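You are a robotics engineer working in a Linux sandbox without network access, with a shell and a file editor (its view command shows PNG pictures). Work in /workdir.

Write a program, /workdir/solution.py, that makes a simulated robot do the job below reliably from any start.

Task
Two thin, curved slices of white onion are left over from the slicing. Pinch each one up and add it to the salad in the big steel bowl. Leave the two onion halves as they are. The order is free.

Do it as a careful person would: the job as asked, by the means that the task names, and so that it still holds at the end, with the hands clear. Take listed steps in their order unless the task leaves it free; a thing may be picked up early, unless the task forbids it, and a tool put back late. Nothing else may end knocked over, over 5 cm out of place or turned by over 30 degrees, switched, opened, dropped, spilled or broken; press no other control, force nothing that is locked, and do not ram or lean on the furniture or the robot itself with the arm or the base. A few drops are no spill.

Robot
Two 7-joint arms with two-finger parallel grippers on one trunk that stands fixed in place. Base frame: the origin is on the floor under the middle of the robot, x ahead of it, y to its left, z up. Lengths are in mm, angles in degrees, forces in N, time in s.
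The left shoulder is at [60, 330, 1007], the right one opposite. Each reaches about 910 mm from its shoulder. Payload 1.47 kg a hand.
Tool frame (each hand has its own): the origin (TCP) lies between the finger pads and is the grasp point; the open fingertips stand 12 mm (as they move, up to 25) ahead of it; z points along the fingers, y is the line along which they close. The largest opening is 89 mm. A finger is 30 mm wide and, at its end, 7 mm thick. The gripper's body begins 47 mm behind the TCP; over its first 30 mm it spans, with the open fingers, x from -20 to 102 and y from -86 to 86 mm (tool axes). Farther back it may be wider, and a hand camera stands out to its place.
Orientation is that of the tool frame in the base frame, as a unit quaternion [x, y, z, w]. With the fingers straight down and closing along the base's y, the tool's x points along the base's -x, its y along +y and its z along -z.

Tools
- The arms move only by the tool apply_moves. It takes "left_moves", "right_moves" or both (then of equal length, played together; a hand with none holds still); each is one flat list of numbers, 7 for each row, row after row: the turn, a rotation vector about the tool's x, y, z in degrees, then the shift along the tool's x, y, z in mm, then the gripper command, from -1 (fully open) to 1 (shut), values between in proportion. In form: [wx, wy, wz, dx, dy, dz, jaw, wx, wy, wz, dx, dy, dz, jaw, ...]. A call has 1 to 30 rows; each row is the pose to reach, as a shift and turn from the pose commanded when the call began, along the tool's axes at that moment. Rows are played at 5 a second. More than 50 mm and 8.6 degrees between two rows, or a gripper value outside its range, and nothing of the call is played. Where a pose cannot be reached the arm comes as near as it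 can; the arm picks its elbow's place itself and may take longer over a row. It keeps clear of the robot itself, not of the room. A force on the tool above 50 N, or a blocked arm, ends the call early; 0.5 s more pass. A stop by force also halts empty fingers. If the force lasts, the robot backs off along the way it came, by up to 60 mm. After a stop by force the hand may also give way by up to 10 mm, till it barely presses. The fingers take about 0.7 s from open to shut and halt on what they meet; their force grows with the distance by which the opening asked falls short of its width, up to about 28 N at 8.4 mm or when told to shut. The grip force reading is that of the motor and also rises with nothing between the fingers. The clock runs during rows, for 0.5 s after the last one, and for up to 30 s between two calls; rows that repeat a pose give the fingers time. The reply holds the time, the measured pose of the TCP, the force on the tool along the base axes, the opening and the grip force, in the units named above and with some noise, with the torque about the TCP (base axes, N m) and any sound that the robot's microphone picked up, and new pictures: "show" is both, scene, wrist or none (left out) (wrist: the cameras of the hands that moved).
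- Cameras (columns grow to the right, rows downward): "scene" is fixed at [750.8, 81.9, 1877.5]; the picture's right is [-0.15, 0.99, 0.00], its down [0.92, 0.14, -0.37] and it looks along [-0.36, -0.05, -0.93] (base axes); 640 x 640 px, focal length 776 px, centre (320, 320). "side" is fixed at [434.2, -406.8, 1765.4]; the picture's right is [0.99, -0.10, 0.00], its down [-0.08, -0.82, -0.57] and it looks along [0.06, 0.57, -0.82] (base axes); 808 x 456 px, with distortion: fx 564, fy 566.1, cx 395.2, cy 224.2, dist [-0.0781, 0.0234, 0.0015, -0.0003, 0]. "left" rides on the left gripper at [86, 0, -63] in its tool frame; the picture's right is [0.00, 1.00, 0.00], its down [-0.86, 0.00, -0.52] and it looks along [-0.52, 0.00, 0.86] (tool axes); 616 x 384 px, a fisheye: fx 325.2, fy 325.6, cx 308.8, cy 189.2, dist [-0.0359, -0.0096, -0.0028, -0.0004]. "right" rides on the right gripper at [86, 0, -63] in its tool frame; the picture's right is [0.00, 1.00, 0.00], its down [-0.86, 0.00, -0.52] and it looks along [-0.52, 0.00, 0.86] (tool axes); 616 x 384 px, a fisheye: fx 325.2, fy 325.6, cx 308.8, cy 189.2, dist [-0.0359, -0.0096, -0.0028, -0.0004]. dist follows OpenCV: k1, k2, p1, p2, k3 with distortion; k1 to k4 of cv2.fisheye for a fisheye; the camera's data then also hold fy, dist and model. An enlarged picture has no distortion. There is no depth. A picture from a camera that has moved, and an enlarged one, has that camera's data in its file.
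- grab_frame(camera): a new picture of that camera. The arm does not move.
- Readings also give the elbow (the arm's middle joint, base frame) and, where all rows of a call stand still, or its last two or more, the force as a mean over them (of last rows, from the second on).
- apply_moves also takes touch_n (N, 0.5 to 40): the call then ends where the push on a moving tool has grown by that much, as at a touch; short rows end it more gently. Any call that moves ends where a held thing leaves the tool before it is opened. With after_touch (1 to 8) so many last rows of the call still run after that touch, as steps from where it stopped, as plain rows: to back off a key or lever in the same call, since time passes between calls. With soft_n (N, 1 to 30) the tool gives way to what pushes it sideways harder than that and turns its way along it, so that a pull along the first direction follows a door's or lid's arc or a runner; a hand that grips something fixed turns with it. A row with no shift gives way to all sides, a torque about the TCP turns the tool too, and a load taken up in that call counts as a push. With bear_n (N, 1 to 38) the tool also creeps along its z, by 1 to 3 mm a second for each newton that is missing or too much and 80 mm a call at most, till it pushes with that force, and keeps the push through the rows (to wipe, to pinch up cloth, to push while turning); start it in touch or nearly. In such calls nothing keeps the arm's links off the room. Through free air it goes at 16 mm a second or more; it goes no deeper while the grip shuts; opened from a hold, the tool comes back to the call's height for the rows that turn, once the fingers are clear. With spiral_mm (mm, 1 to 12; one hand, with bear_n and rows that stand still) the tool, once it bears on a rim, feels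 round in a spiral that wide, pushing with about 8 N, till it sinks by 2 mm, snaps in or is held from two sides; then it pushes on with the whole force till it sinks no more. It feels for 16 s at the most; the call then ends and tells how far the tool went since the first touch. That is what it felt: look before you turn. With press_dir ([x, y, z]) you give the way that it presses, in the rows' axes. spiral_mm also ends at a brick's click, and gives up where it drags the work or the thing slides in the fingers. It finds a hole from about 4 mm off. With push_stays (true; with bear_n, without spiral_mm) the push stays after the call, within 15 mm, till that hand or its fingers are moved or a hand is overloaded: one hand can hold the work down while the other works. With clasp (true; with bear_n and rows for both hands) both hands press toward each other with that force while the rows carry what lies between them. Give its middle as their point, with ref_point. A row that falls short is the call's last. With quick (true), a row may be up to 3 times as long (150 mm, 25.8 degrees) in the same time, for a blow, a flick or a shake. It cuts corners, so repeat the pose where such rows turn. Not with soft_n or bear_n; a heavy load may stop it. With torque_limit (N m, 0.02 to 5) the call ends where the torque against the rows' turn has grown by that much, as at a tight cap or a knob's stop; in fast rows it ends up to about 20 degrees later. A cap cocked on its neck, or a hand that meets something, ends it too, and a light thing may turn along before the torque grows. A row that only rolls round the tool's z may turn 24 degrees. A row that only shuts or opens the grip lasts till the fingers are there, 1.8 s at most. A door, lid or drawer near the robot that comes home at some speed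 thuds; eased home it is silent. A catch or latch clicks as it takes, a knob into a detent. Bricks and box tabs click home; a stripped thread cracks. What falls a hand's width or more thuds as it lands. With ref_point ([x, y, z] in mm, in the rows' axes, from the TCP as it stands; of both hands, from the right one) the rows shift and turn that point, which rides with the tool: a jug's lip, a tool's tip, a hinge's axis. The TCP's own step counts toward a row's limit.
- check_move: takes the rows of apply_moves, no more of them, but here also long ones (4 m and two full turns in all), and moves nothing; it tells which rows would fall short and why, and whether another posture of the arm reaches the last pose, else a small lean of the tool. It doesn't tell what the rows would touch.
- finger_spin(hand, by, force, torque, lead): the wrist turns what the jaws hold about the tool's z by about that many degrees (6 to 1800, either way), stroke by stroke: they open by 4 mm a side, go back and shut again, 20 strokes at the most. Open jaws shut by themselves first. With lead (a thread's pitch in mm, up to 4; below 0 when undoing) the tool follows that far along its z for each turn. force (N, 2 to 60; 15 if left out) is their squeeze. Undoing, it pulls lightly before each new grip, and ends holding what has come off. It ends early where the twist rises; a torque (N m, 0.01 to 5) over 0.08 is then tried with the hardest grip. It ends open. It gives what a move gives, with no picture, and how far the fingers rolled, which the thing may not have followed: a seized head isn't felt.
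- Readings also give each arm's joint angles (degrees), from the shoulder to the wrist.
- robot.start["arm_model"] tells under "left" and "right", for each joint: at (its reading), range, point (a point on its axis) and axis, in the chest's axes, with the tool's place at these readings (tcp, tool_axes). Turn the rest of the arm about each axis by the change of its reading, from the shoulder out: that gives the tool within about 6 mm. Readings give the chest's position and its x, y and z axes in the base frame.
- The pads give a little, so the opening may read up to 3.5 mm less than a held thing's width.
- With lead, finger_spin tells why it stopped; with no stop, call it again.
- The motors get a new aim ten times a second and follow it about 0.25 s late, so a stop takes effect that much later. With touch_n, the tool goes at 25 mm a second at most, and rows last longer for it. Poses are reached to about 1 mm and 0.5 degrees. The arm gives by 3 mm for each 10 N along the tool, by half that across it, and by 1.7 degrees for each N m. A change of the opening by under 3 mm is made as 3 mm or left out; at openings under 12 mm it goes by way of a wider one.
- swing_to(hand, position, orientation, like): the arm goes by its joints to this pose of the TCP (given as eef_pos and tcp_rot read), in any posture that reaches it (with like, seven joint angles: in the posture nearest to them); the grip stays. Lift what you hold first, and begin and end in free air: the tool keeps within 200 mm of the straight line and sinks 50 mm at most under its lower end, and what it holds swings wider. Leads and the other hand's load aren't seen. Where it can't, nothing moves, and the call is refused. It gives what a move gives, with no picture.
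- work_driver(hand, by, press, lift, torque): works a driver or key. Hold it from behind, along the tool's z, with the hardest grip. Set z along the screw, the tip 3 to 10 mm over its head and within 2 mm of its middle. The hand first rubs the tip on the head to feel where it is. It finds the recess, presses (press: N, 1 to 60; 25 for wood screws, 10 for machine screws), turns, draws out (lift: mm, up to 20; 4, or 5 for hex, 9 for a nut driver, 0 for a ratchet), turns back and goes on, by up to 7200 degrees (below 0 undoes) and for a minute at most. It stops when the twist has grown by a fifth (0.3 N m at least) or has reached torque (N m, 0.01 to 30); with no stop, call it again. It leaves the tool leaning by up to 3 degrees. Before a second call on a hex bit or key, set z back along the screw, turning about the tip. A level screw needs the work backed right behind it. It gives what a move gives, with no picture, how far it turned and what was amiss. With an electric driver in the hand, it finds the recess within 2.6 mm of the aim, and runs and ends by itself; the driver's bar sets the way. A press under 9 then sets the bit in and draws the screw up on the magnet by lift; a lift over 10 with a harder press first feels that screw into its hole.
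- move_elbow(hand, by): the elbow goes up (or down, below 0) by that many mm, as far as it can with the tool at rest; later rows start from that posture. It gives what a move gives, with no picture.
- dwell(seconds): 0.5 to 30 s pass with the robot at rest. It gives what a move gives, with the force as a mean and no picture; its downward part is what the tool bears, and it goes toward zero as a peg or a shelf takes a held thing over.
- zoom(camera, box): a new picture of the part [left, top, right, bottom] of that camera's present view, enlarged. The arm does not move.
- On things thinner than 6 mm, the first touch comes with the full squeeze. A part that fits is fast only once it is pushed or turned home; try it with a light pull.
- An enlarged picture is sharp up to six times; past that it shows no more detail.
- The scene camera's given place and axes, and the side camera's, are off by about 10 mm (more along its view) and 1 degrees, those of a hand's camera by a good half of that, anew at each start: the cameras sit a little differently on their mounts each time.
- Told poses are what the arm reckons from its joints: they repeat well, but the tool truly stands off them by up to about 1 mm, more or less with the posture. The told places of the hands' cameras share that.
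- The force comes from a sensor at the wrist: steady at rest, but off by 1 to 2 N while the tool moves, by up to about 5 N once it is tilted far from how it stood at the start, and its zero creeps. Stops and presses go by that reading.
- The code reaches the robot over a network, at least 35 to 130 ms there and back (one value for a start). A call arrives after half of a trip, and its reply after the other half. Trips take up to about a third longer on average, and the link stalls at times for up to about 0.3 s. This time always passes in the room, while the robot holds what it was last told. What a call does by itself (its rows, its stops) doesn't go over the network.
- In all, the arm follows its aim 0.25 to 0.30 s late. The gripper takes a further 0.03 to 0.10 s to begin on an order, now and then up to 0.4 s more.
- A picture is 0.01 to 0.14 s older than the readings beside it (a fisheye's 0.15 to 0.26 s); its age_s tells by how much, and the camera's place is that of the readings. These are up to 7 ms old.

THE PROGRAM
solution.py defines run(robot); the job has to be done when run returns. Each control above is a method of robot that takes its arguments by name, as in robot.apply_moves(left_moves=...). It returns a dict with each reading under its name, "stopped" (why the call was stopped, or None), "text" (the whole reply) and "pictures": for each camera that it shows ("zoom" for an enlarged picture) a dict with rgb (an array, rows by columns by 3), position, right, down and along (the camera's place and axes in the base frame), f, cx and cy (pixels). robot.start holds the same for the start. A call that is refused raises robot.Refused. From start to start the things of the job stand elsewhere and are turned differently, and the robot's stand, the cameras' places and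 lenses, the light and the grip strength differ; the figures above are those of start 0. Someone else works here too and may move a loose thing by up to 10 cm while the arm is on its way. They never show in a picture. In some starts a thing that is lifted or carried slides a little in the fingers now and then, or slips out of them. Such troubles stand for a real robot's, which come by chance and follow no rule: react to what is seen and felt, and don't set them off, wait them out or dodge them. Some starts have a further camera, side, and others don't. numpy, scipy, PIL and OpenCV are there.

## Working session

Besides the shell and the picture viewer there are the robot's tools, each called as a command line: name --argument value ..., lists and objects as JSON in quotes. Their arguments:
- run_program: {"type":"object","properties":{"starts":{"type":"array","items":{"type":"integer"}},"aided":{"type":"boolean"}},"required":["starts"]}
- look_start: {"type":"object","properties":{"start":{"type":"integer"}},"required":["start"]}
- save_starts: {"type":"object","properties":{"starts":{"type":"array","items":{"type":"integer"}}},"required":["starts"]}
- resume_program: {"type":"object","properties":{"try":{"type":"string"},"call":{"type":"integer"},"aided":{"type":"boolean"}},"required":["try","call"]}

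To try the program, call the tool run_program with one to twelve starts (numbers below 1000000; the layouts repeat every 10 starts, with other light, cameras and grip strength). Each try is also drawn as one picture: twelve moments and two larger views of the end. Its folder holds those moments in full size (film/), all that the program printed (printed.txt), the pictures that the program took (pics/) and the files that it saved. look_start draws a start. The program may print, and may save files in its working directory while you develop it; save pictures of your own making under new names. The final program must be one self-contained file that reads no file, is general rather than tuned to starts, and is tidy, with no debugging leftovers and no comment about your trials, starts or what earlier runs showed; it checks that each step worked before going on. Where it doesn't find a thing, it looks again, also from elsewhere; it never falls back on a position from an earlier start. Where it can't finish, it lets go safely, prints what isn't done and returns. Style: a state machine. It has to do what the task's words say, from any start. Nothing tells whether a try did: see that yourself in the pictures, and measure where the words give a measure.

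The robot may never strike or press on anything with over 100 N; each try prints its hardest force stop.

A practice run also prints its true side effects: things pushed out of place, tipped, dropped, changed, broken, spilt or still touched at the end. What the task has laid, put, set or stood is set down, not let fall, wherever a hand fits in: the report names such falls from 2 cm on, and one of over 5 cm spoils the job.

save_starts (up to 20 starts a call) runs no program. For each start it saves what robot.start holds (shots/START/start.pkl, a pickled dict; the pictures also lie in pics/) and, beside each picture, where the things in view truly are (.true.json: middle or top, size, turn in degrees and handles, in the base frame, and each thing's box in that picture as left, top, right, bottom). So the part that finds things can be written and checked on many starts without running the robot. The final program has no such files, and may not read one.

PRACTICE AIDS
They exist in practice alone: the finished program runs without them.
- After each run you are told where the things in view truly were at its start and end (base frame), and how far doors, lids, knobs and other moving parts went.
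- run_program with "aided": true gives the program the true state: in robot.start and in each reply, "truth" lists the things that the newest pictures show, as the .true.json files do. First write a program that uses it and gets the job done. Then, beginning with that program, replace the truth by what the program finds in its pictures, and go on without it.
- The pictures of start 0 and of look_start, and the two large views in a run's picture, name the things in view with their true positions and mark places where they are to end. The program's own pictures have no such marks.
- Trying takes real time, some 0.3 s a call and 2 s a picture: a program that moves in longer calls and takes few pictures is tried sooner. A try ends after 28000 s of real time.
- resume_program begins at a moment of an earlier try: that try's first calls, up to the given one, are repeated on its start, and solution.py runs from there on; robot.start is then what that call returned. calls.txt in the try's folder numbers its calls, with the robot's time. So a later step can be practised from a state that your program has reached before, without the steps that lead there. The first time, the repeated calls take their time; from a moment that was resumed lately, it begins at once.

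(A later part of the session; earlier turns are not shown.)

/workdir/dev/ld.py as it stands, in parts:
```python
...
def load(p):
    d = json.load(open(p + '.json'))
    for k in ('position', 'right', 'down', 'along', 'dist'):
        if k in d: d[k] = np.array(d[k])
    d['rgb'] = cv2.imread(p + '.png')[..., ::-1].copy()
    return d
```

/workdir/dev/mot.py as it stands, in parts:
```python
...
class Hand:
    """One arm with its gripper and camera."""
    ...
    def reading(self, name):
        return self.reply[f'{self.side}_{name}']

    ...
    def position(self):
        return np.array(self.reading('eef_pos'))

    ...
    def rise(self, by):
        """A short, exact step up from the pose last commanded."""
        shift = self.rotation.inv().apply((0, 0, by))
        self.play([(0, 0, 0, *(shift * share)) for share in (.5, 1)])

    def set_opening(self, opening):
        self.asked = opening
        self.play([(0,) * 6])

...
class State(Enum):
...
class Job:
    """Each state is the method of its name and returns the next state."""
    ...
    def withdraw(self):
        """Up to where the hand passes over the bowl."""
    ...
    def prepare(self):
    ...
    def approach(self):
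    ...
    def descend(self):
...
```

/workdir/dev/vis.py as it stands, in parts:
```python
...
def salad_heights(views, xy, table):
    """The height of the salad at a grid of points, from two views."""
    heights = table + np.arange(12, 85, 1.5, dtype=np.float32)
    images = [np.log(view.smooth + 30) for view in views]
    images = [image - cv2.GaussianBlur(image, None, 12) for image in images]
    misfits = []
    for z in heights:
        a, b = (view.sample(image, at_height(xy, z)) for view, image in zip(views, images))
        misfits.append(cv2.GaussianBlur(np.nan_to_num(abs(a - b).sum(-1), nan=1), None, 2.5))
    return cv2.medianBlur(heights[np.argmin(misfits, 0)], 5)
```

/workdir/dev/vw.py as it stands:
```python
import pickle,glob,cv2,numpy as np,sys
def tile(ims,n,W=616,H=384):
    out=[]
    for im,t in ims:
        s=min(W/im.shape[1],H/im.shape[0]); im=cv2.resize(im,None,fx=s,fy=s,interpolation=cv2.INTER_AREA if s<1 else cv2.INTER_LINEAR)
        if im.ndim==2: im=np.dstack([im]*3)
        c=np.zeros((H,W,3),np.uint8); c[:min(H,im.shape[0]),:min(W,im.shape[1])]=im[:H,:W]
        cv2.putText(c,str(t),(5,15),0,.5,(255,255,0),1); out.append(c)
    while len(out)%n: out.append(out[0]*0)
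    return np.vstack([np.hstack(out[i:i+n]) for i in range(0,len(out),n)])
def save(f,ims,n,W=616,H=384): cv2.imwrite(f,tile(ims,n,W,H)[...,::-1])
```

```bash
cd /workdir; cat runs/009_start4/log.txt; echo; grep -A14 DESCEND runs/009_start0/log.txt | head -18; ls runs/009_start4/pics | grep png | tr '\n' ' '; cat > dev/vv.py <<'E'
import pickle,sys
from vw import save
V=pickle.load(open(f'/workdir/runs/{sys.argv[1]}/views.pkl','rb'))
sel=[int(a) for a in sys.argv[2:]] or range(len(V))
save('/workdir/v/a.png',[(V[i]['pic']['rgb'],f"{i} {V[i]['state']} t{V[i]['t']}") for i in sel],3,554,346)
E
python3 dev/vv.py 009_start4
```

```text
PREPARE
  t3.0 l n12 [279.1, 420.1, 1227.2] F[-0.1, 0.0, 0.2] ask89 w88.8 g0.1 j7 -111.7 
  t5.7 r n10 [560.3, -169.9, 1129.8] F[-0.1, 0.0, 0.1] ask89 w88.8 g0.0 j7 -151.0 
  t7.3 r n4 [559.9, -50.3, 1129.9] F[-0.3, 0.3, 0.1] ask89 w88.8 g0.0 j7 -139.6 
SEARCH
APPROACH
  t12.3 r n13 [636.2, -76.8, 1050.6] F[-0.2, -0.1, 0.1] ask89 w88.8 g0.1 j7 -69.0 
DESCEND
  t18.3 r n8 [634.6, -75.4, 926.8] F[-0.2, 0.2, 0.2] ask30 w30.0 g0.0 j7 -70.7 
  t20.6 r n10 [634.6, -75.0, 906.6] F[-0.3, -0.2, 0.8] ask30 w30.0 g0.0 j7 -71.6 stopped in row 9 (right hand):
  t21.6 r n2 [634.6, -75.0, 907.4] F[-0.2, 0.1, 0.2] ask30 w30.0 g0.0 j7 -71.5 
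PINCH
  t22.7 r n1 [634.6, -75.0, 907.5] F[-0.2, 0.0, 0.1] ask17 w16.8 g0.0 j7 -71.5 
  t24.0 r n1 [634.6, -75.1, 907.5] F[-0.2, 0.1, 0.2] ask13 w12.9 g0.1 j7 -71.5 
  t24.8 r n1 [634.6, -75.0, 907.5] F[-0.2, 0.0, 0.2] ask17 w16.8 g0.1 j7 -71.5 
  t25.8 r n1 [634.6, -75.1, 907.5] F[-0.2, 0.1, 0.1] ask12 w12.0 g0.1 j7 -71.5 
  t26.8 r n1 [634.6, -75.0, 907.5] F[0.0, 0.0, 0.2] ask17 w16.8 g0.0 j7 -71.5 
  t27.8 r n1 [634.6, -75.0, 907.5] F[-0.1, 0.0, 0.2] ask11 w11.2 g0.6 j7 -71.5 
  t28.8 r n1 [634.6, -75.1, 907.5] F[-0.2, 0.1, 0.3] ask17 w17.1 g0.0 j7 -71.5 
  t29.8 r n1 [634.6, -75.0, 907.5] F[-0.1, -0.1, 0.1] ask10 w10.4 g10.1 j7 -71.5 
LIFT
  t30.6 r n2 [634.9, -75.1, 923.1] F[-0.2, 0.2, 0.0] ask10 w9.5 g0.2 j7 -71.2 stopped in row 2 (right hand):
RECOVER
  t31.6 r n2 [635.1, -76.0, 938.0] F[-0.3, 0.1, -0.1] ask10 w9.5 g0.0 j7 -70.8 
  t33.0 r n4 [634.3, -75.9, 1045.6] F[-0.1, 0.2, 0.1] ask10 w9.5 g0.1 j7 -68.3 
  t34.3 r n1 [634.5, -76.1, 1045.1] F[-0.2, 0.0, 0.2] ask89 w88.8 g0.1 j7 -68.3 
SEARCH
  t37.5 r n13 [560.3, -169.0, 1130.4] F[-0.3, 0.1, 0.2] ask89 w88.8 g0.0 j7 -150.7 
APPROACH
  t41.3 r n13 [643.7, -75.9, 1045.1] F[-0.2, -0.1, -0.1] ask89 w88.8 g0.1 j7 -66.9 
DESCEND
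  t47.3 r n8 [636.4, -76.5, 921.4] F[-0.3, -0.1, 0.3] ask30 w30.0 g0.1 j7 -70.1 
  t49.3 r n10 [636.6, -78.0, 906.5] F[-0.4, 0.2, 0.6] ask30 w30.0 g0.1 j7 -70.1 stopped in row 7 (right hand):
  t50.3 r n2 [636.5, -77.9, 907.6] F[-0.3, 0.1, 0.1] ask30 w30.0 g0.1 j7 -70.1 
RECOVER
  t51.4 r n2 [636.6, -77.5, 923.1] F[-0.1, -0.1, 0.1] ask30 w30.0 g0.1 j7 -69.6 
  t53.0 r n5 [636.2, -77.5, 1045.2] F[-0.2, 0.1, 0.2] ask30 w30.0 g0.0 j7 -66.7 
  t54.2 r n1 [636.3, -77.6, 1045.0] F[-0.1, 0.1, 0.0] ask89 w88.5 g0.1 j7 -66.7 
SEARCH
  t57.4 r n13 [559.7, -170.2, 1129.3] F[-0.3, 0.2, 0.1] ask89 w88.5 g0.0 j7 -150.6 
APPROACH
  t61.1 r n13 [641.4, -75.1, 1045.2] F[-0.2, 0.2, 0.4] ask89 w88.5 g0.1 j7 -66.8 
DESCEND
  t67.1 r n8 [637.0, -77.5, 921.4] F[-0.2, 0.2, 0.3] ask30 w30.5 g0.0 j7 -69.4 
  t69.0 r n10 [637.3, -77.6, 906.6] F[-0.3, 0.1, 1.1] ask30 w30.5 g0.0 j7 -69.5 stopped in row 7 (right hand):
  t70.0 r n2 [637.0, -77.7, 908.2] F[-0.2, 0.5, 0.3] ask30 w30.5 g0.0 j7 -69.5 
PINCH
  t71.2 r n1 [636.8, -77.8, 907.9] F[-0.1, 0.4, 0.3] ask17 w17.6 g0.1 j7 -69.0 
  t72.2 r n1 [636.8, -77.8, 907.9] F[-0.2, 0.5, 0.2] ask13 w13.2 g0.1 j7 -69.0 
  t73.5 r n1 [636.8, -77.7, 907.9] F[-0.2, 0.5, 0.3] ask17 w17.6 g0.1 j7 -69.0 
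  t74.5 r n1 [636.8, -77.7, 907.9] F[-0.2, 0.6, 0.3] ask12 w12.3 g0.0 j7 -69.0 
  t75.5 r n1 [636.8, -77.7, 907.9] F[-0.1, 0.6, 0.2] ask17 w17.6 g0.1 j7 -69.0 
  t76.4 r n1 [636.8, -77.7, 907.9] F[-0.2, 0.6, 0.2] ask11 w11.2 g0.0 j7 -69.0 
  t77.6 r n1 [636.8, -77.7, 907.9] F[-0.1, 0.6, 0.3] ask17 w17.1 g0.1 j7 -69.0 
  t78.6 r n1 [636.8, -77.7, 907.9] F[-0.1, 0.6, 0.2] ask10 w10.9 g0.1 j7 -69.0 
  t79.6 r n1 [636.8, -77.7, 907.8] F[-0.2, 0.6, 0.3] ask17 w16.5 g0.1 j7 -69.0 
  t80.6 r n1 [636.8, -77.7, 907.8] F[-0.2, 0.6, 0.3] ask9 w10.4 g1.9 j7 -69.0 
LIFT
  t81.5 r n2 [637.4, -78.1, 922.4] F[-0.3, 0.1, -0.1] ask9 w10.4 g2.3 j7 -68.7 
  t83.3 r n6 [635.7, -77.5, 1045.9] F[-0.3, 0.2, 0.3] ask9 w10.4 g2.1 j7 -66.4 
CARRY
  t85.5 r n8 [476.0, 52.0, 1054.4] F[-0.3, 0.0, 0.4] ask9 w10.4 g2.1 j7 -67.0 
  t86.8 r n3 [427.1, 39.8, 1054.6] F[-0.3, 0.1, 0.4] ask9 w10.4 g2.0 j7 -62.1 
LAY
DESCEND
  t21.5 r n8 [689.3, -132.8, 919.1] F[-0.1, 0.1, 0.1] ask30 w30.0 g0.0 j7 -22.6 
  t23.5 r n10 [689.8, -133.0, 905.7] F[-0.3, 0.0, 0.6] ask30 w30.0 g0.0 j7 -22.8 stopped in row 7 (right hand):
  t24.5 r n2 [689.5, -133.0, 907.5] F[0.0, 0.1, 0.1] ask30 w30.0 g0.1 j7 -22.8 
PINCH
  t25.7 r n1 [689.4, -133.2, 907.3] F[0.0, 0.2, -0.1] ask17 w16.8 g0.0 j7 -23.0 
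  t26.6 r n1 [689.4, -133.2, 907.3] F[0.1, 0.1, -0.2] ask13 w12.8 g0.1 j7 -23.0 
  t27.4 r n1 [689.4, -133.2, 907.3] F[0.0, 0.1, -0.1] ask17 w16.8 g0.1 j7 -23.0 
  t28.5 r n1 [689.4, -133.2, 907.3] F[0.0, 0.1, -0.1] ask12 w12.4 g0.6 j7 -23.0 
  t29.5 r n1 [689.4, -133.2, 907.3] F[0.1, 0.1, -0.2] ask17 w17.2 g0.2 j7 -23.0 
  t30.6 r n1 [689.4, -133.2, 907.3] F[0.1, 0.2, -0.3] ask11 w12.0 g2.0 j7 -23.0 
LIFT
  t31.6 r n2 [689.4, -133.0, 922.2] F[0.1, 0.1, -0.5] ask11 w12.0 g1.6 j7 -22.6 
  t33.5 r n6 [684.1, -135.3, 1042.5] F[0.1, 0.1, -0.2] ask11 w12.0 g1.8 j7 -19.8 
CARRY
000_left.png 000_right.png 000_scene.png 000_side.png 004_right.png 006_right.png 009_right.png 010_scene.png 015_right.png 032_right.png 034_right.png 035_scene.png 040_right.png 046_right.png 049_right.png 050_scene.png 055_right.png 072_right.png 074_right.png 
```

View /workdir/v/a.png

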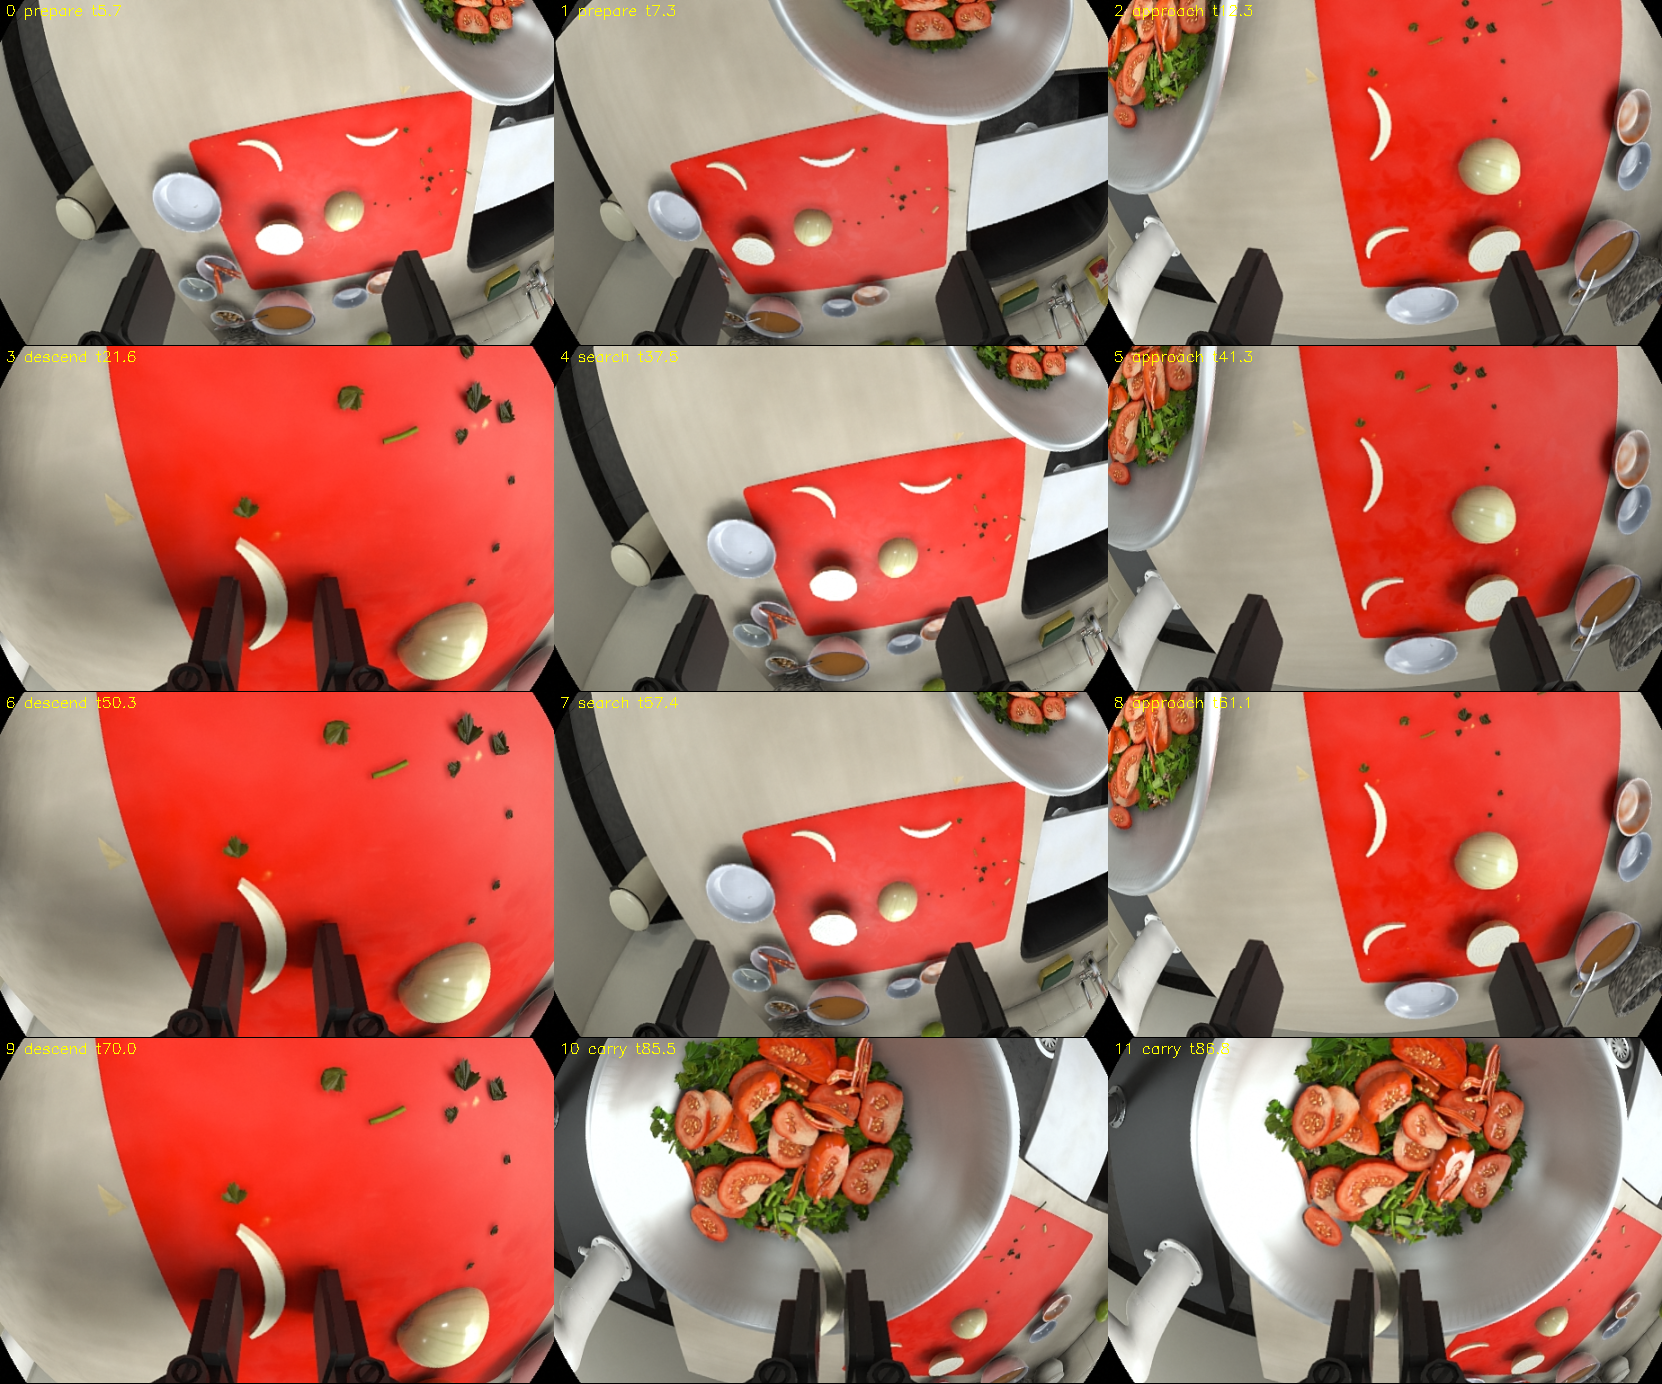

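```bash
cd /workdir; sed -n 1,14p runs/009_start4/calls.txt | tr '\n' ';'; sed -i 's/heights = table + np.arange(12, 85, 1.5, dtype=np.float32)/heights = np.arange(table + 12, table + 85, 1.5, dtype=np.float32)/' dev/vis.py
cat > dev/e8.py <<'E'
def run(robot):
    H = Hand(robot, 'right') if 'arm_model' in robot.start and 'right' in robot.start.get('pictures', {}) else None
    print(list(robot.start), list(robot.start.get('pictures', {})))
    r = robot.start
    def go(dz, w, n=1):
        nonlocal r
        r = robot.apply_moves(right_moves=[0, 0, 0, 0, 0, -dz, 1 - 2 * w / 89] * n)
        return f"{w}:{r['right_width']}/{r['right_grip_force']}"
    z0 = r['right_eef_pos'][2]
    go(2.4, 30, 3)
    for k in range(6):
        out = []
        for w in (11, 10, 10):
            go(0, 17); out.append(go(0, w)); out.append(go(0, w, 4))
        print('h %.1f' % (r['right_eef_pos'][2] - z0), r['right_force'], *out)
        go(0, 17); go(-.4, 17, 3)
E
cat dev/vis.py dev/mot.py dev/e8.py > solution.py
```

```text
1 3.0 s apply_moves;2 5.7 s apply_moves;3 5.8 s grab_frame;4 7.3 s apply_moves;5 7.4 s grab_frame;6 12.3 s apply_moves;7 12.4 s grab_frame;8 12.5 s grab_frame;9 18.3 s apply_moves;10 20.6 s apply_moves;11 21.6 s apply_moves;12 21.7 s grab_frame;13 22.7 s apply_moves;14 24.0 s apply_moves;
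```

resume_program --try "009_start4" --call 10

```text
start 4: the program ran to its end; ended at 95 s after 67 calls; force stops 0; side effects: onion slice broken; cutting mat is still touched; picture: runs/010_start4/film.png
truly, at the start (base frame, mm): slice of onion middle [619.0, -209.0, 883.0], turned -110.0 degrees; big steel salad bowl middle [440.0, 70.0, 929.0], turned -90.0 degrees; slice of onion middle [623.0, -74.0, 883.0], turned 112.0 degrees; slice of tomato middle [365.0, 74.0, 921.0], turned -80.0 degrees; slice of tomato middle [409.0, 97.0, 919.0], turned -89.0 degrees; slice of tomato middle [374.0, 75.0, 916.0], turned -90.0 degrees; slice of tomato middle [441.0, 86.0, 918.0], turned -89.0 degrees; strip of chilli middle [427.0, 119.0, 916.0], turned -74.0 degrees; slice of tomato middle [395.0, 69.0, 910.0], turned -90.0 degrees; slice of tomato middle [415.0, 29.0, 917.0], turned -91.0 degrees; slice of tomato middle [387.0, -8.0, 926.0], turned -90.0 degrees; slice of tomato middle [430.0, 134.0, 919.0], turned -88.0 degrees; strip of chilli middle [365.0, 24.0, 918.0], turned -78.0 degrees; slice of tomato middle [406.0, 107.0, 911.0], turned -89.0 degrees; strip of chilli middle [436.0, 108.0, 914.0], turned -92.0 degrees; pinch of chopped herbs middle [363.0, 60.0, 917.0], turned -88.0 degrees
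truly, at the end (base frame, mm): slice of onion middle [619.0, -209.0, 883.0], turned -110.0 degrees; big steel salad bowl middle [440.0, 70.0, 929.0], turned -90.0 degrees; slice of onion middle [626.0, -74.0, 883.0], turned 111.0 degrees; scrap of coriander leaf middle [628.0, -31.0, 883.0], turned -90.0 degrees; flake of onion skin middle [580.0, -27.0, 881.0], turned -90.0 degrees; bit of coriander stalk middle [679.0, -10.0, 882.0], turned -90.0 degrees; scrap of coriander leaf middle [663.0, 2.0, 883.0], turned -90.0 degrees; scrap of coriander leaf middle [727.0, -80.0, 882.0], turned -90.0 degrees; scrap of coriander leaf middle [703.0, -10.0, 883.0], turned -90.0 degrees; half onion middle [726.0, -124.0, 895.0], turned -90.0 degrees; scrap of coriander leaf middle [736.0, -61.0, 883.0], turned -90.0 degrees; red cutting mat middle [730.0, -114.0, 881.0], turned -92.0 degrees; scrap of coriander leaf middle [708.0, 4.0, 884.0], turned -90.0 degrees; scrap of coriander leaf middle [734.0, -28.0, 883.0], turned -90.0 degrees; scrap of coriander leaf middle [725.0, 1.0, 883.0], turned -90.0 degrees; scrap of coriander leaf middle [705.0, 20.0, 883.0], turned -90.0 degrees
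['stopped', 'text', 'time_s', 'left_eef_pos', 'left_tcp_rot', 'left_force', 'left_wrist_torque', 'left_width', 'left_grip_force', 'left_joint angles', 'left_elbow', 'right_eef_pos', 'right_tcp_rot', 'right_force', 'right_wrist_torque', 'right_width', 'right_grip_force', 'right_joint angles', 'right_elbow', "right joints allow a turn about the tool's z of", 'chest position', 'chest axes', 'stopped in row 9 (right hand)', 'pictures', 'arm_model'] []
h 2.7 [-0.2, 0.1, 0.2] 11:11.2/0.4 11:11.2/0.7 10:10.1/0.0 10:10.1/0.0 10:10.1/0.0 10:10.1/0.1
h 3.4 [-0.3, 0.2, 3.1] 11:11.2/0.2 11:10.9/0.0 10:10.1/0.0 10:10.1/0.1 10:10.1/0.1 10:10.1/0.1
h 2.0 [-0.3, 0.0, 0.2] 11:10.9/0.1 11:10.9/0.0 10:11.2/2.4 10:10.9/3.1 10:10.9/2.7 10:10.9/3.0
h 1.0 [-0.2, 0.1, 0.3] 11:11.2/0.9 11:11.2/0.7 10:11.2/1.9 10:11.2/2.1 10:11.2/2.5 10:11.2/2.5
h 1.0 [-0.3, 0.1, 0.3] 11:11.2/0.6 11:11.2/1.6 10:11.2/2.2 10:10.4/1.0 10:10.4/2.4 10:10.4/2.2
h 1.0 [-0.3, 0.0, 0.3] 11:11.2/0.0 11:11.2/0.1 10:10.4/0.7 10:10.4/1.0 10:10.4/2.3 10:10.4/3.0
```

```bash
cd /workdir; for r in 004_start1 004_start3 005_start1 005_start3 005_start4 006_start4; do echo "== $r"; cut -c1-150 runs/$r/printed.txt | head -32; done; sed -n '/^def run/,$p' dev/e5.py
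```

```text
== 004_start1
air 12 11.6 w 12.0 g 0.0 z 999.8 F [-0.3, -0.4, -0.3] None
air 11 13.6 w 10.8 g 0.0 z 999.8 F [-0.3, -0.1, -0.2] None
air 10 16.0 w 9.6 g 0.0 z 999.8 F [-0.2, -0.2, -0.3] None
air 9 18.2 w 9.6 g 0.1 z 999.8 F [-0.2, 0.1, -0.2] None
air 8 20.4 w 8.8 g 0.0 z 999.8 F [-0.3, -0.2, -0.1] None
air 16 22.5 w 16.1 g 0.2 z 999.8 F [-0.3, -0.1, -0.2] None
air 15 23.4 w 16.1 g 0.0 z 999.8 F [-0.4, 0.0, -0.3] None
air 14 24.7 w 12.8 g 0.0 z 999.8 F [-0.2, -0.1, -0.2] None
air 13 25.5 w 12.8 g 0.1 z 999.8 F [-0.2, -0.1, -0.3] None
air 12 26.3 w 12.8 g 0.1 z 999.8 F [-0.2, -0.3, -0.4] None
air 11 27.7 w 10.8 g 0.0 z 999.8 F [-0.2, 0.0, -0.4] None
air 10 29.0 w 10.0 g 0.2 z 999.8 F [-0.3, 0.1, -0.3] None
air 9 29.8 w 10.0 g 0.0 z 999.8 F [-0.4, -0.3, -0.3] None
air 8 31.1 w 7.9 g 0.1 z 999.8 F [-0.2, -0.1, -0.3] None
touch 35.7 w 30.0 g 0.2 z 906.4 F [-0.4, -0.1, 0.5] stopped in row 9 (right hand): the force on the tool changed by as much as was asked; the commande
grip 12 36.9 w 12.4 g 0.6 z 906.6 F [-0.1, -0.2, 0.7] None
   dwell 38.5 w 12.4 g 0.1 z 906.6 F [-0.2, 0.0, 0.8] None
   lift 39.7 w 12.4 g 0.2 z 918.4 F [-0.1, -0.2, -0.1] None
      truth rel [-1.5  9.6 23.4] tilt 0 [893.0, 897.0] [53.0, 36.0, 4.0]
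   down 41.6 w 12.4 g 0.4 z 907.0 F [-0.1, -0.3, 0.6] stopped in row 6 (right hand): the force on the tool changed by as much as was asked; the comman
   down 43.7 w 24.4 g 0.1 z 906.5 F [-0.4, 0.1, 0.6] stopped in row 2 (right hand): the force on the tool changed by as much as was asked; the command
grip 11 44.7 w 12.0 g 1.9 z 906.7 F [-0.1, -0.2, 0.4] None
   dwell 46.3 w 12.0 g 1.5 z 906.6 F [-0.3, -0.1, 0.4] None
   lift 47.5 w 12.0 g 1.7 z 918.8 F [0.1, 0.0, -0.4] None
      truth rel [-1.8  9.5 23.8] tilt 0 [893.0, 897.0] [53.0, 36.0, 4.0]
   down 49.4 w 10.3 g 27.9 z 906.7 F [0.2, -0.1, 0.3] stopped in row 6 (right hand): the force on the tool changed by as much as was asked; the comman
   down 51.3 w 23.6 g 0.0 z 906.7 F [-0.1, -0.4, 0.4] stopped in row 2 (right hand): the force on the tool changed by as much as was asked; the comman
grip 10 52.3 w 10.8 g 2.6 z 906.8 F [0.2, -0.3, 0.2] None
   dwell 53.9 w 10.8 g 2.5 z 906.8 F [0.2, -0.3, 0.0] None
   lift 55.1 w 10.8 g 2.9 z 918.5 F [0.1, -0.1, -0.4] None
      truth rel [-2.3  9.3 23.5] tilt 0 [893.0, 897.0] [53.0, 36.0, 4.0]
   down 57.0 w 10.8 g 2.9 z 906.6 F [0.2, -0.2, 0.3] stopped in row 6 (right hand): the force on the tool changed by as much as was asked; the command
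== 004_start3
air 12 10.4 w 11.9 g 0.0 z 1000.6 F [-0.1, 0.1, 0.0] None
air 11 12.4 w 10.9 g 0.0 z 1000.6 F [0.0, 0.1, 0.1] None
air 10 14.4 w 9.9 g 0.0 z 1000.6 F [0.0, -0.1, 0.1] None
air 9 16.6 w 9.6 g 0.1 z 1000.6 F [-0.1, -0.3, 0.0] None
air 8 18.6 w 7.6 g 0.1 z 1000.6 F [-0.2, 0.0, 0.2] None
air 16 20.6 w 16.5 g 0.1 z 1000.6 F [0.0, -0.2, 0.1] None
air 15 21.4 w 16.5 g 0.0 z 1000.6 F [0.0, 0.1, 0.0] None
air 14 22.7 w 13.5 g 0.1 z 1000.6 F [-0.1, -0.2, 0.1] None
air 13 23.5 w 13.5 g 0.1 z 1000.6 F [-0.1, 0.0, 0.3] None
air 12 24.3 w 13.5 g 0.1 z 1000.6 F [0.0, -0.1, 0.2] None
air 11 25.7 w 10.6 g 0.0 z 1000.6 F [-0.1, 0.1, 0.0] None
air 10 26.5 w 10.6 g 0.1 z 1000.6 F [0.0, -0.1, -0.1] None
air 9 27.8 w 7.9 g 0.0 z 1000.6 F [0.1, -0.2, 0.0] None
air 8 28.6 w 7.9 g 0.1 z 1000.6 F [0.0, -0.3, 0.2] None
touch 33.2 w 30.0 g 0.1 z 906.8 F [0.0, -0.4, 0.7] stopped in row 9 (right hand): the force on the tool changed by as much as was asked; the commanded
grip 12 34.2 w 11.9 g 0.0 z 907.0 F [0.2, -0.4, 0.8] None
   dwell 35.8 w 11.9 g 0.1 z 907.0 F [0.2, -0.4, 0.6] None
   lift 37.0 w 11.9 g 0.0 z 918.2 F [0.0, -0.5, -0.2] None
      truth rel [ -0.6 -11.2  35.2] tilt 0 [881.0, 885.0] [53.0, 36.0, 4.0]
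   down 38.7 w 11.9 g 0.0 z 907.0 F [0.1, -0.7, 0.8] stopped in row 5 (right hand): the force on the tool changed by as much as was asked; the command
   down 40.7 w 24.1 g 0.0 z 907.1 F [0.1, -0.6, 0.0] stopped in row 2 (right hand): the force on the tool changed by as much as was asked; the command
grip 11 41.7 w 11.6 g 0.5 z 907.1 F [0.1, -0.5, -0.1] None
   dwell 43.2 w 11.6 g 0.7 z 907.1 F [0.2, -0.5, 0.1] None
   lift 44.4 w 11.6 g 0.8 z 918.9 F [0.2, -0.5, 0.0] None
      truth rel [ -2.2 -10.5  23.8] tilt 0 [893.0, 897.0] [53.0, 36.0, 4.0]
   down 46.4 w 11.6 g 0.7 z 906.9 F [0.1, -0.9, 0.7] stopped in row 6 (right hand): the force on the tool changed by as much as was asked; the command
   down 48.5 w 24.4 g 0.1 z 906.8 F [0.1, -0.4, 0.5] stopped in row 2 (right hand): the force on the tool changed by as much as was asked; the command
grip 10 49.5 w 10.9 g 5.3 z 907.0 F [0.0, -0.5, 0.4] None
   dwell 51.1 w 10.9 g 4.8 z 906.9 F [0.1, -0.5, 0.3] None
   lift 52.3 w 10.9 g 4.7 z 918.5 F [0.2, -0.6, -0.1] None
      truth rel [ -1.9 -10.9  23.5] tilt 0 [893.0, 897.0] [53.0, 36.0, 4.0]
   down 54.0 w 10.9 g 4.3 z 906.8 F [0.1, -0.5, 0.2] stopped in row 5 (right hand): the force on the tool changed by as much as was asked; the command
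== 005_start1
touch 14.3 w 29.5 g 0.0 z 906.6 Fz 0.6 STOP
raised 15.1 w 30.0 g 0.0 z 907.3 Fz -0.1 
grip 11 16.1 w 12.0 g 2.9 z 907.6 Fz 0.3 
grip 10 18.1 w 11.5 g 4.9 z 907.6 Fz 0.1 
grip 9.5 20.1 w 11.5 g 6.2 z 907.6 Fz 0.0 
grip 9 22.1 w 11.2 g 7.6 z 907.5 Fz -0.1 
grip 10 24.1 w 11.5 g 4.3 z 907.6 Fz -0.1 
grip 9.5 26.1 w 11.5 g 6.6 z 907.5 Fz 0.0 
grip 9 28.1 w 11.5 g 7.7 z 907.6 Fz 0.1 
grip 10 30.2 w 11.5 g 3.6 z 907.6 Fz 0.1 
grip 9.5 32.2 w 11.5 g 5.8 z 907.6 Fz 0.2 
grip 9 34.2 w 11.5 g 7.8 z 907.6 Fz 0.1 
grip 10 36.2 w 11.5 g 4.5 z 907.6 Fz 0.2 
grip 9.5 38.2 w 11.5 g 5.9 z 907.6 Fz 0.2 
grip 9 40.2 w 11.5 g 7.7 z 907.5 Fz 0.1 
grip 9.5 42.6 w 11.5 g 4.6 z 907.6 Fz 0.1 
lift 43.6 w 11.5 g 4.1 z 927.3 Fz -0.1 
touch_n in air 45.0 w 11.5 g 4.2 z 917.4 Fz -0.2 
touch_n in air 46.5 w 11.5 g 3.5 z 927.7 Fz -0.4 
plain in air 47.9 w 11.5 g 4.1 z 917.4 Fz 0.1 
plain to the mat 49.3 w 11.5 g 4.3 z 907.4 Fz 0.3 
plain deeper 50.1 w 11.5 g 3.7 z 907.4 Fz 0.2 
plain deeper 50.9 w 11.5 g 4.2 z 907.4 Fz 1.8 
plain deeper 51.7 w 11.5 g 3.8 z 907.2 Fz 2.0 
plain deeper 53.0 w 10.3 g 16.1 z 906.6 Fz 2.6 
plain deeper 54.5 w 10.0 g 4.0 z 906.6 Fz 1.5 STOP
plain deeper 55.3 w 10.0 g 4.1 z 906.6 Fz 1.6 
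lift 56.3 w 10.0 g 4.4 z 925.6 Fz -0.3 
== 005_start3
touch 12.9 w 30.0 g 0.1 z 906.7 Fz 0.6 STOP
raised 13.7 w 30.0 g 0.0 z 907.8 Fz 0.3 
grip 11 14.7 w 11.6 g 2.5 z 907.9 Fz 0.2 
grip 10 16.7 w 11.6 g 5.3 z 907.9 Fz 0.2 
grip 9.5 18.7 w 11.2 g 9.1 z 907.9 Fz 0.0 
grip 9 21.2 w 11.2 g 10.3 z 907.9 Fz 0.2 
grip 10 23.2 w 11.6 g 5.4 z 907.9 Fz 0.2 
grip 9.5 25.4 w 11.2 g 8.7 z 907.9 Fz 0.0 
grip 9 27.4 w 11.2 g 10.7 z 907.9 Fz 0.0 
grip 10 29.4 w 11.6 g 5.3 z 907.9 Fz 0.1 
grip 9.5 31.6 w 11.2 g 9.1 z 908.0 Fz 0.1 
grip 9 33.6 w 11.2 g 10.2 z 908.0 Fz 0.0 
grip 10 35.6 w 11.6 g 4.1 z 908.0 Fz 0.0 
grip 9.5 38.2 w 11.2 g 9.0 z 908.0 Fz -0.1 
grip 9 40.7 w 11.2 g 10.1 z 908.0 Fz 0.0 
grip 9.5 42.8 w 11.2 g 5.3 z 908.0 Fz 0.1 
lift 43.8 w 11.2 g 5.3 z 927.7 Fz -0.2 
touch_n in air 45.1 w 11.2 g 5.1 z 917.8 Fz 0.0 
touch_n in air 46.5 w 11.2 g 6.1 z 927.9 Fz -0.2 
plain in air 48.0 w 11.2 g 5.6 z 917.5 Fz 0.1 
plain to the mat 49.4 w 11.2 g 5.0 z 907.8 Fz 0.7 
plain deeper 50.1 w 11.2 g 5.9 z 907.8 Fz 0.4 
plain deeper 51.0 w 11.2 g 5.1 z 907.8 Fz 2.3 
plain deeper 51.8 w 11.2 g 5.0 z 907.8 Fz 2.7 
plain deeper 52.5 w 11.2 g 4.8 z 907.0 Fz 2.9 
plain deeper 53.9 w 10.9 g 16.6 z 906.7 Fz 3.8 
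plain deeper 55.7 w 12.5 g 0.1 z 906.8 Fz 1.3 STOP
lift 56.7 w 9.9 g 1.8 z 926.7 Fz -0.2 
== 005_start4
touch 14.4 w 30.0 g 0.0 z 906.3 Fz 0.8 STOP
raised 15.2 w 30.0 g 0.0 z 907.6 Fz 0.3 
grip 11 16.4 w 11.5 g 1.5 z 907.8 Fz 0.4 
grip 10 18.5 w 10.4 g 23.4 z 907.8 Fz 0.4 
grip 9.5 20.5 w 10.1 g 2.7 z 907.8 Fz 0.2 
grip 9 23.4 w 9.2 g 2.8 z 907.8 Fz 0.2 STOP
grip 10 25.4 w 10.1 g 0.1 z 907.8 Fz 0.3 
grip 9.5 27.3 w 10.1 g 0.2 z 907.8 Fz 0.4 
grip 9 29.3 w 9.2 g 2.5 z 907.8 Fz 0.4 
grip 10 31.3 w 10.1 g 0.0 z 907.8 Fz 0.3 
grip 9.5 33.2 w 10.1 g 0.0 z 907.8 Fz 0.3 
grip 9 35.2 w 9.2 g 2.0 z 907.8 Fz 0.3 
grip 10 37.2 w 10.1 g 0.1 z 907.8 Fz 0.3 
grip 9.5 39.2 w 10.1 g 0.1 z 907.8 Fz 0.4 
grip 9 41.4 w 9.2 g 1.7 z 907.8 Fz 0.3 
grip 9.5 43.3 w 10.1 g 0.0 z 907.8 Fz 0.3 
lift 44.3 w 10.1 g 0.0 z 927.7 Fz 0.0 
touch_n in air 45.7 w 10.1 g 0.1 z 917.1 Fz 0.3 
touch_n in air 47.2 w 10.1 g 0.0 z 927.9 Fz 0.1 
plain in air 48.6 w 10.1 g 0.0 z 917.1 Fz 0.3 
plain to the mat 49.9 w 10.1 g 0.0 z 907.6 Fz 0.3 
plain deeper 50.7 w 10.1 g 0.1 z 907.1 Fz 0.3 
plain deeper 51.5 w 10.1 g 0.0 z 906.6 Fz 1.3 
plain deeper 52.3 w 10.1 g 0.1 z 906.6 Fz 1.5 
plain deeper 53.1 w 10.1 g 0.1 z 906.5 Fz 2.8 
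plain deeper 53.9 w 10.1 g 0.1 z 906.5 Fz 4.5 
plain deeper 54.7 w 10.1 g 0.1 z 906.5 Fz 4.5 
lift 55.6 w 10.1 g 0.1 z 924.2 Fz 0.1 
== 006_start4
hover 11.9 w 30.0 g 0.0 [ 624.8 -197.6  924.8] [-0.4, 0.0, 0.1]  []
       [([619.0, -209.0, 883.0], -110.0, 0, [881.0, 885.0]), ([730.0, -114.0, 881.0], -92.0, 0, [880.0, 881.0])]
touch 14.1 w 30.0 g 0.0 [ 624.7 -198.2  906.5] [-0.2, 0.4, 1.0] stopped in row 8 (right hand): the force on the tool changed by as much as was asked; 
       [([619.0, -209.0, 883.0], -110.0, 0, [881.0, 885.0]), ([730.0, -114.0, 881.0], -92.0, 0, [880.0, 881.0])]
raised 15.0 w 30.0 g 0.0 [ 624.5 -198.5  907.4] [-0.1, 0.0, 0.2]  []
       [([619.0, -209.0, 883.0], -110.0, 0, [881.0, 885.0]), ([730.0, -114.0, 881.0], -92.0, 0, [880.0, 881.0])]
grip 11 16.0 w 11.5 g 1.9 [ 625.5 -197.7  907.5] [0.0, 0.0, 0.6]  []
       [([625.0, -213.0, 883.0], -96.0, 0, [881.0, 885.0]), ([730.0, -114.0, 881.0], -92.0, 0, [880.0, 881.0])]
open 17.0 w 24.4 g 0.0 [ 625.4 -197.8  907.5] [-0.2, 0.0, 0.1]  []
       [([625.0, -213.0, 883.0], -96.0, 0, [881.0, 885.0]), ([730.0, -114.0, 881.0], -92.0, 0, [880.0, 881.0])]
grip 10 17.9 w 10.9 g 9.8 [ 625.4 -197.8  907.5] [-0.3, -0.1, 0.2]  []
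       [([625.0, -213.0, 883.0], -96.0, 0, [881.0, 886.0]), ([730.0, -114.0, 881.0], -92.0, 0, [880.0, 881.0])]
open 18.9 w 24.4 g 0.1 [ 625.4 -197.8  907.5] [-0.2, 0.0, 0.1]  []
       [([625.0, -213.0, 883.0], -96.0, 0, [881.0, 885.0]), ([730.0, -114.0, 881.0], -92.0, 0, [880.0, 881.0])]
grip 9.5 19.9 w 10.9 g 4.5 [ 625.4 -197.8  907.5] [-0.3, -0.1, 0.1]  []
       [([625.0, -213.0, 884.0], -96.0, 0, [881.0, 886.0]), ([730.0, -114.0, 881.0], -92.0, 0, [880.0, 881.0])]
open 21.2 w 23.5 g 0.1 [ 625.4 -197.8  907.5] [-0.3, 0.0, 0.1]  []
       [([625.0, -213.0, 883.0], -96.0, 0, [881.0, 885.0]), ([730.0, -114.0, 881.0], -92.0, 0, [880.0, 881.0])]
grip 9 22.2 w 10.9 g 3.9 [ 625.4 -197.8  907.5] [-0.2, 0.0, 0.0]  []
       [([625.0, -213.0, 884.0], -96.0, 0, [881.0, 886.0]), ([730.0, -114.0, 881.0], -92.0, 0, [880.0, 881.0])]
open 23.2 w 23.5 g 0.1 [ 625.4 -197.8  907.5] [-0.3, 0.0, 0.1]  []
       [([625.0, -213.0, 883.0], -96.0, 0, [881.0, 885.0]), ([730.0, -114.0, 881.0], -92.0, 0, [880.0, 881.0])]
grip 10 24.1 w 10.9 g 3.4 [ 625.4 -197.8  907.5] [-0.2, 0.1, 0.1]  []
       [([625.0, -213.0, 884.0], -96.0, 0, [881.0, 886.0]), ([730.0, -114.0, 881.0], -92.0, 0, [880.0, 881.0])]
open 25.1 w 23.5 g 0.0 [ 625.4 -197.8  907.5] [-0.3, 0.0, 0.2]  []
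       [([625.0, -213.0, 883.0], -96.0, 0, [881.0, 885.0]), ([730.0, -114.0, 881.0], -92.0, 0, [880.0, 881.0])]
def run(robot):
    L, A = Arm(robot, 'left'), Arm(robot, 'right')
    T = robot.start['truth']
    sl = sorted([t['centre'] for t in T if t['name'] == 'slice of onion'], key=lambda c: c[1])
    c = sl[0]
    def gs(tag):
        r = A.r
        print(tag, r['time_s'], 'w', r['right_width'], 'g', r['right_grip_force'], A.p, r['right_force'], r['stopped'] or '', [l for l in r['text'].split('\n') if 'sound' in l or 'hear' in l])
        print('      ', [(t['centre'], t['yaw'], t['tilt'], t['foot_top_z']) for t in r.get('truth', []) if 'mat' in t['name'].split() or (t['name'] == 'slice of onion' and t['centre'][1] < -150)])
    def rel(dz, n=1, **kw):
        A.r = robot.apply_moves(right_moves=[v for i in range(1, n + 1) for v in (0, 0, 0, 0, 0, -dz * i / n, A.jaw)], **kw)
    A.go([c[0] - 50, c[1], 1050], down(0)); A.go([c[0] - 50, c[1], 1000], down(0), hold=1, show='wrist')
    mu, u, v, s, t = crescent(A.r['pictures']['right'], c)
    g = mu + 2 * v
    yaw = (np.degrees(np.arctan2(u[1], u[0])) - 10) % 180 + 10 - 180
    A.go([g[0] - 20, g[1], 1000], down(yaw))
    A.grip(30)
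    A.go([g[0], g[1], 925], down(yaw), hold=1, show='wrist'); gs('hover')
    A.go([g[0], g[1], 898], down(yaw), step=3, touch_n=2.5, show='wrist'); gs('touch')
    rel(1.2, show='wrist'); gs('raised')
    for w in (11, 10, 9.5, 9, 10):
        A.grip(w, show='wrist'); gs(f'grip {w}')
        A.grip(24, show='wrist'); gs('open')
```

```bash
cd /workdir; cat > dev/e8.py <<'E'
def run(robot):
    r = robot.start
    def go(dz, w, n=1):
        nonlocal r
        r = robot.apply_moves(right_moves=[0, 0, 0, 0, 0, -dz, 1 - 2 * w / 89] * n)
        return f"{w}:{r['right_width']}/{r['right_grip_force']}@{r['right_eef_pos'][2]}"
    print(go(1.3, 30, 2), go(0, 17), go(0, 11), go(0, 11), go(6, 11), go(0, 11))
    print(*[go(0, 8) for k in range(6)])
    print(r['text'][-400:])
    go(-5, 8); go(0, 30); go(30, 30)
    robot.grab_frame(camera='right')
E
cat dev/e8.py > solution.py
```

```text
(no output)
```

resume_program --try "009_start4" --call 10

```text
start 4: the program ran to its end; ended at 33 s after 16 calls; force stops 0; side effects: none; picture: runs/011_start4/film.png
truly, at the start (base frame, mm): slice of onion middle [619.0, -209.0, 883.0], turned -110.0 degrees; big steel salad bowl middle [440.0, 70.0, 929.0], turned -90.0 degrees; slice of onion middle [623.0, -74.0, 883.0], turned 112.0 degrees; slice of tomato middle [365.0, 74.0, 921.0], turned -80.0 degrees; slice of tomato middle [409.0, 97.0, 919.0], turned -89.0 degrees; slice of tomato middle [374.0, 75.0, 916.0], turned -90.0 degrees; slice of tomato middle [441.0, 86.0, 918.0], turned -89.0 degrees; strip of chilli middle [427.0, 119.0, 916.0], turned -74.0 degrees; slice of tomato middle [395.0, 69.0, 910.0], turned -90.0 degrees; slice of tomato middle [415.0, 29.0, 917.0], turned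 -91.0 degrees; slice of tomato middle [387.0, -8.0, 926.0], turned -90.0 degrees; slice of tomato middle [430.0, 134.0, 919.0], turned -88.0 degrees; strip of chilli middle [365.0, 24.0, 918.0], turned -78.0 degrees; slice of tomato middle [406.0, 107.0, 911.0], turned -89.0 degrees; strip of chilli middle [436.0, 108.0, 914.0], turned -92.0 degrees; pinch of chopped herbs middle [363.0, 60.0, 917.0], turned -88.0 degrees
truly, at the end (base frame, mm): slice of onion middle [619.0, -209.0, 883.0], turned -110.0 degrees; big steel salad bowl middle [440.0, 70.0, 929.0], turned -90.0 degrees; slice of onion middle [625.0, -74.0, 883.0], turned 111.0 degrees; scrap of coriander leaf middle [628.0, -31.0, 883.0], turned -90.0 degrees; flake of onion skin middle [580.0, -27.0, 881.0], turned -90.0 degrees; bit of coriander stalk middle [679.0, -10.0, 882.0], turned -90.0 degrees; scrap of coriander leaf middle [663.0, 2.0, 883.0], turned -90.0 degrees; scrap of coriander leaf middle [727.0, -80.0, 882.0], turned -90.0 degrees; scrap of coriander leaf middle [703.0, -10.0, 883.0], turned -90.0 degrees; half onion middle [726.0, -124.0, 895.0], turned -90.0 degrees; scrap of coriander leaf middle [736.0, -61.0, 883.0], turned -90.0 degrees; red cutting mat middle [730.0, -114.0, 881.0], turned -92.0 degrees; scrap of coriander leaf middle [708.0, 4.0, 884.0], turned -90.0 degrees; scrap of coriander leaf middle [734.0, -28.0, 883.0], turned -90.0 degrees; scrap of coriander leaf middle [725.0, 1.0, 883.0], turned -90.0 degrees; scrap of coriander leaf middle [705.0, 20.0, 883.0], turned -90.0 degrees
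30:30.0/0.0@907.4 17:16.8/0.3@907.5 11:11.2/1.0@907.5 11:11.2/0.6@907.5 11:11.2/1.3@913.9 11:11.2/1.1@913.7
8:8.1/0.1@913.7 8:8.1/0.1@913.7 8:8.1/0.1@913.7 8:8.1/0.1@913.7 8:8.1/0.1@913.7 8:8.1/0.0@913.7
[-0.1, 0.2, 0.2]
right_mean force: [-0.17, 0.18, 0.17]
right_wrist_torque: [-0.02, -0.02, 0.0]
right_width: 8.1
right_grip_force: 0.0
right_joint angles: [47.1, 38.0, -33.1, 78.4, 20.8, 69.6, -71.4]
right_elbow: [227.2, -192.2, 1210.8]
right joints allow a turn about the tool's z of: [260.0, -110.0]
chest position: [0.1, -0.1, 1006.9]
chest axes: [[1.0, 0.0, 0.0], [0.0, 1.0, 0.0], [0.0, 0.0, 1.0]]
```

```bash
cd /workdir; cat > dev/e9.py <<'E'

def run(robot):
    J = Job(robot); J.prepare(); H = J.hand
    play = Hand.play; Z = []
    def p2(self, rows, **o):
        t = play(self, rows, **o)
        if t: Z.append(self.position[2])
        return t
    Hand.play = p2
    for k, onion in enumerate(list(J.waiting)):
        J.onion = onion
        if J.approach() is State.DESCEND and J.descend() is State.PINCH:
            H = J.hand
            if k: H.rise(.6)
            out = []
            for w in (12, 11, 10, 9):
                H.set_opening(17); H.set_opening(w); a = H.reading('grip_force'); H.play([(0,) * 6] * 4)
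                out.append(f"{w}:{H.reading('width')}/{a},{H.reading('grip_force')}")
            print('h %.1f' % (H.position[2] - Z[-1]), *out)
            H.set_opening(30)
        J.withdraw()
E
cat dev/vis.py dev/mot.py dev/e9.py > solution.py
```

```text
(no output)
```

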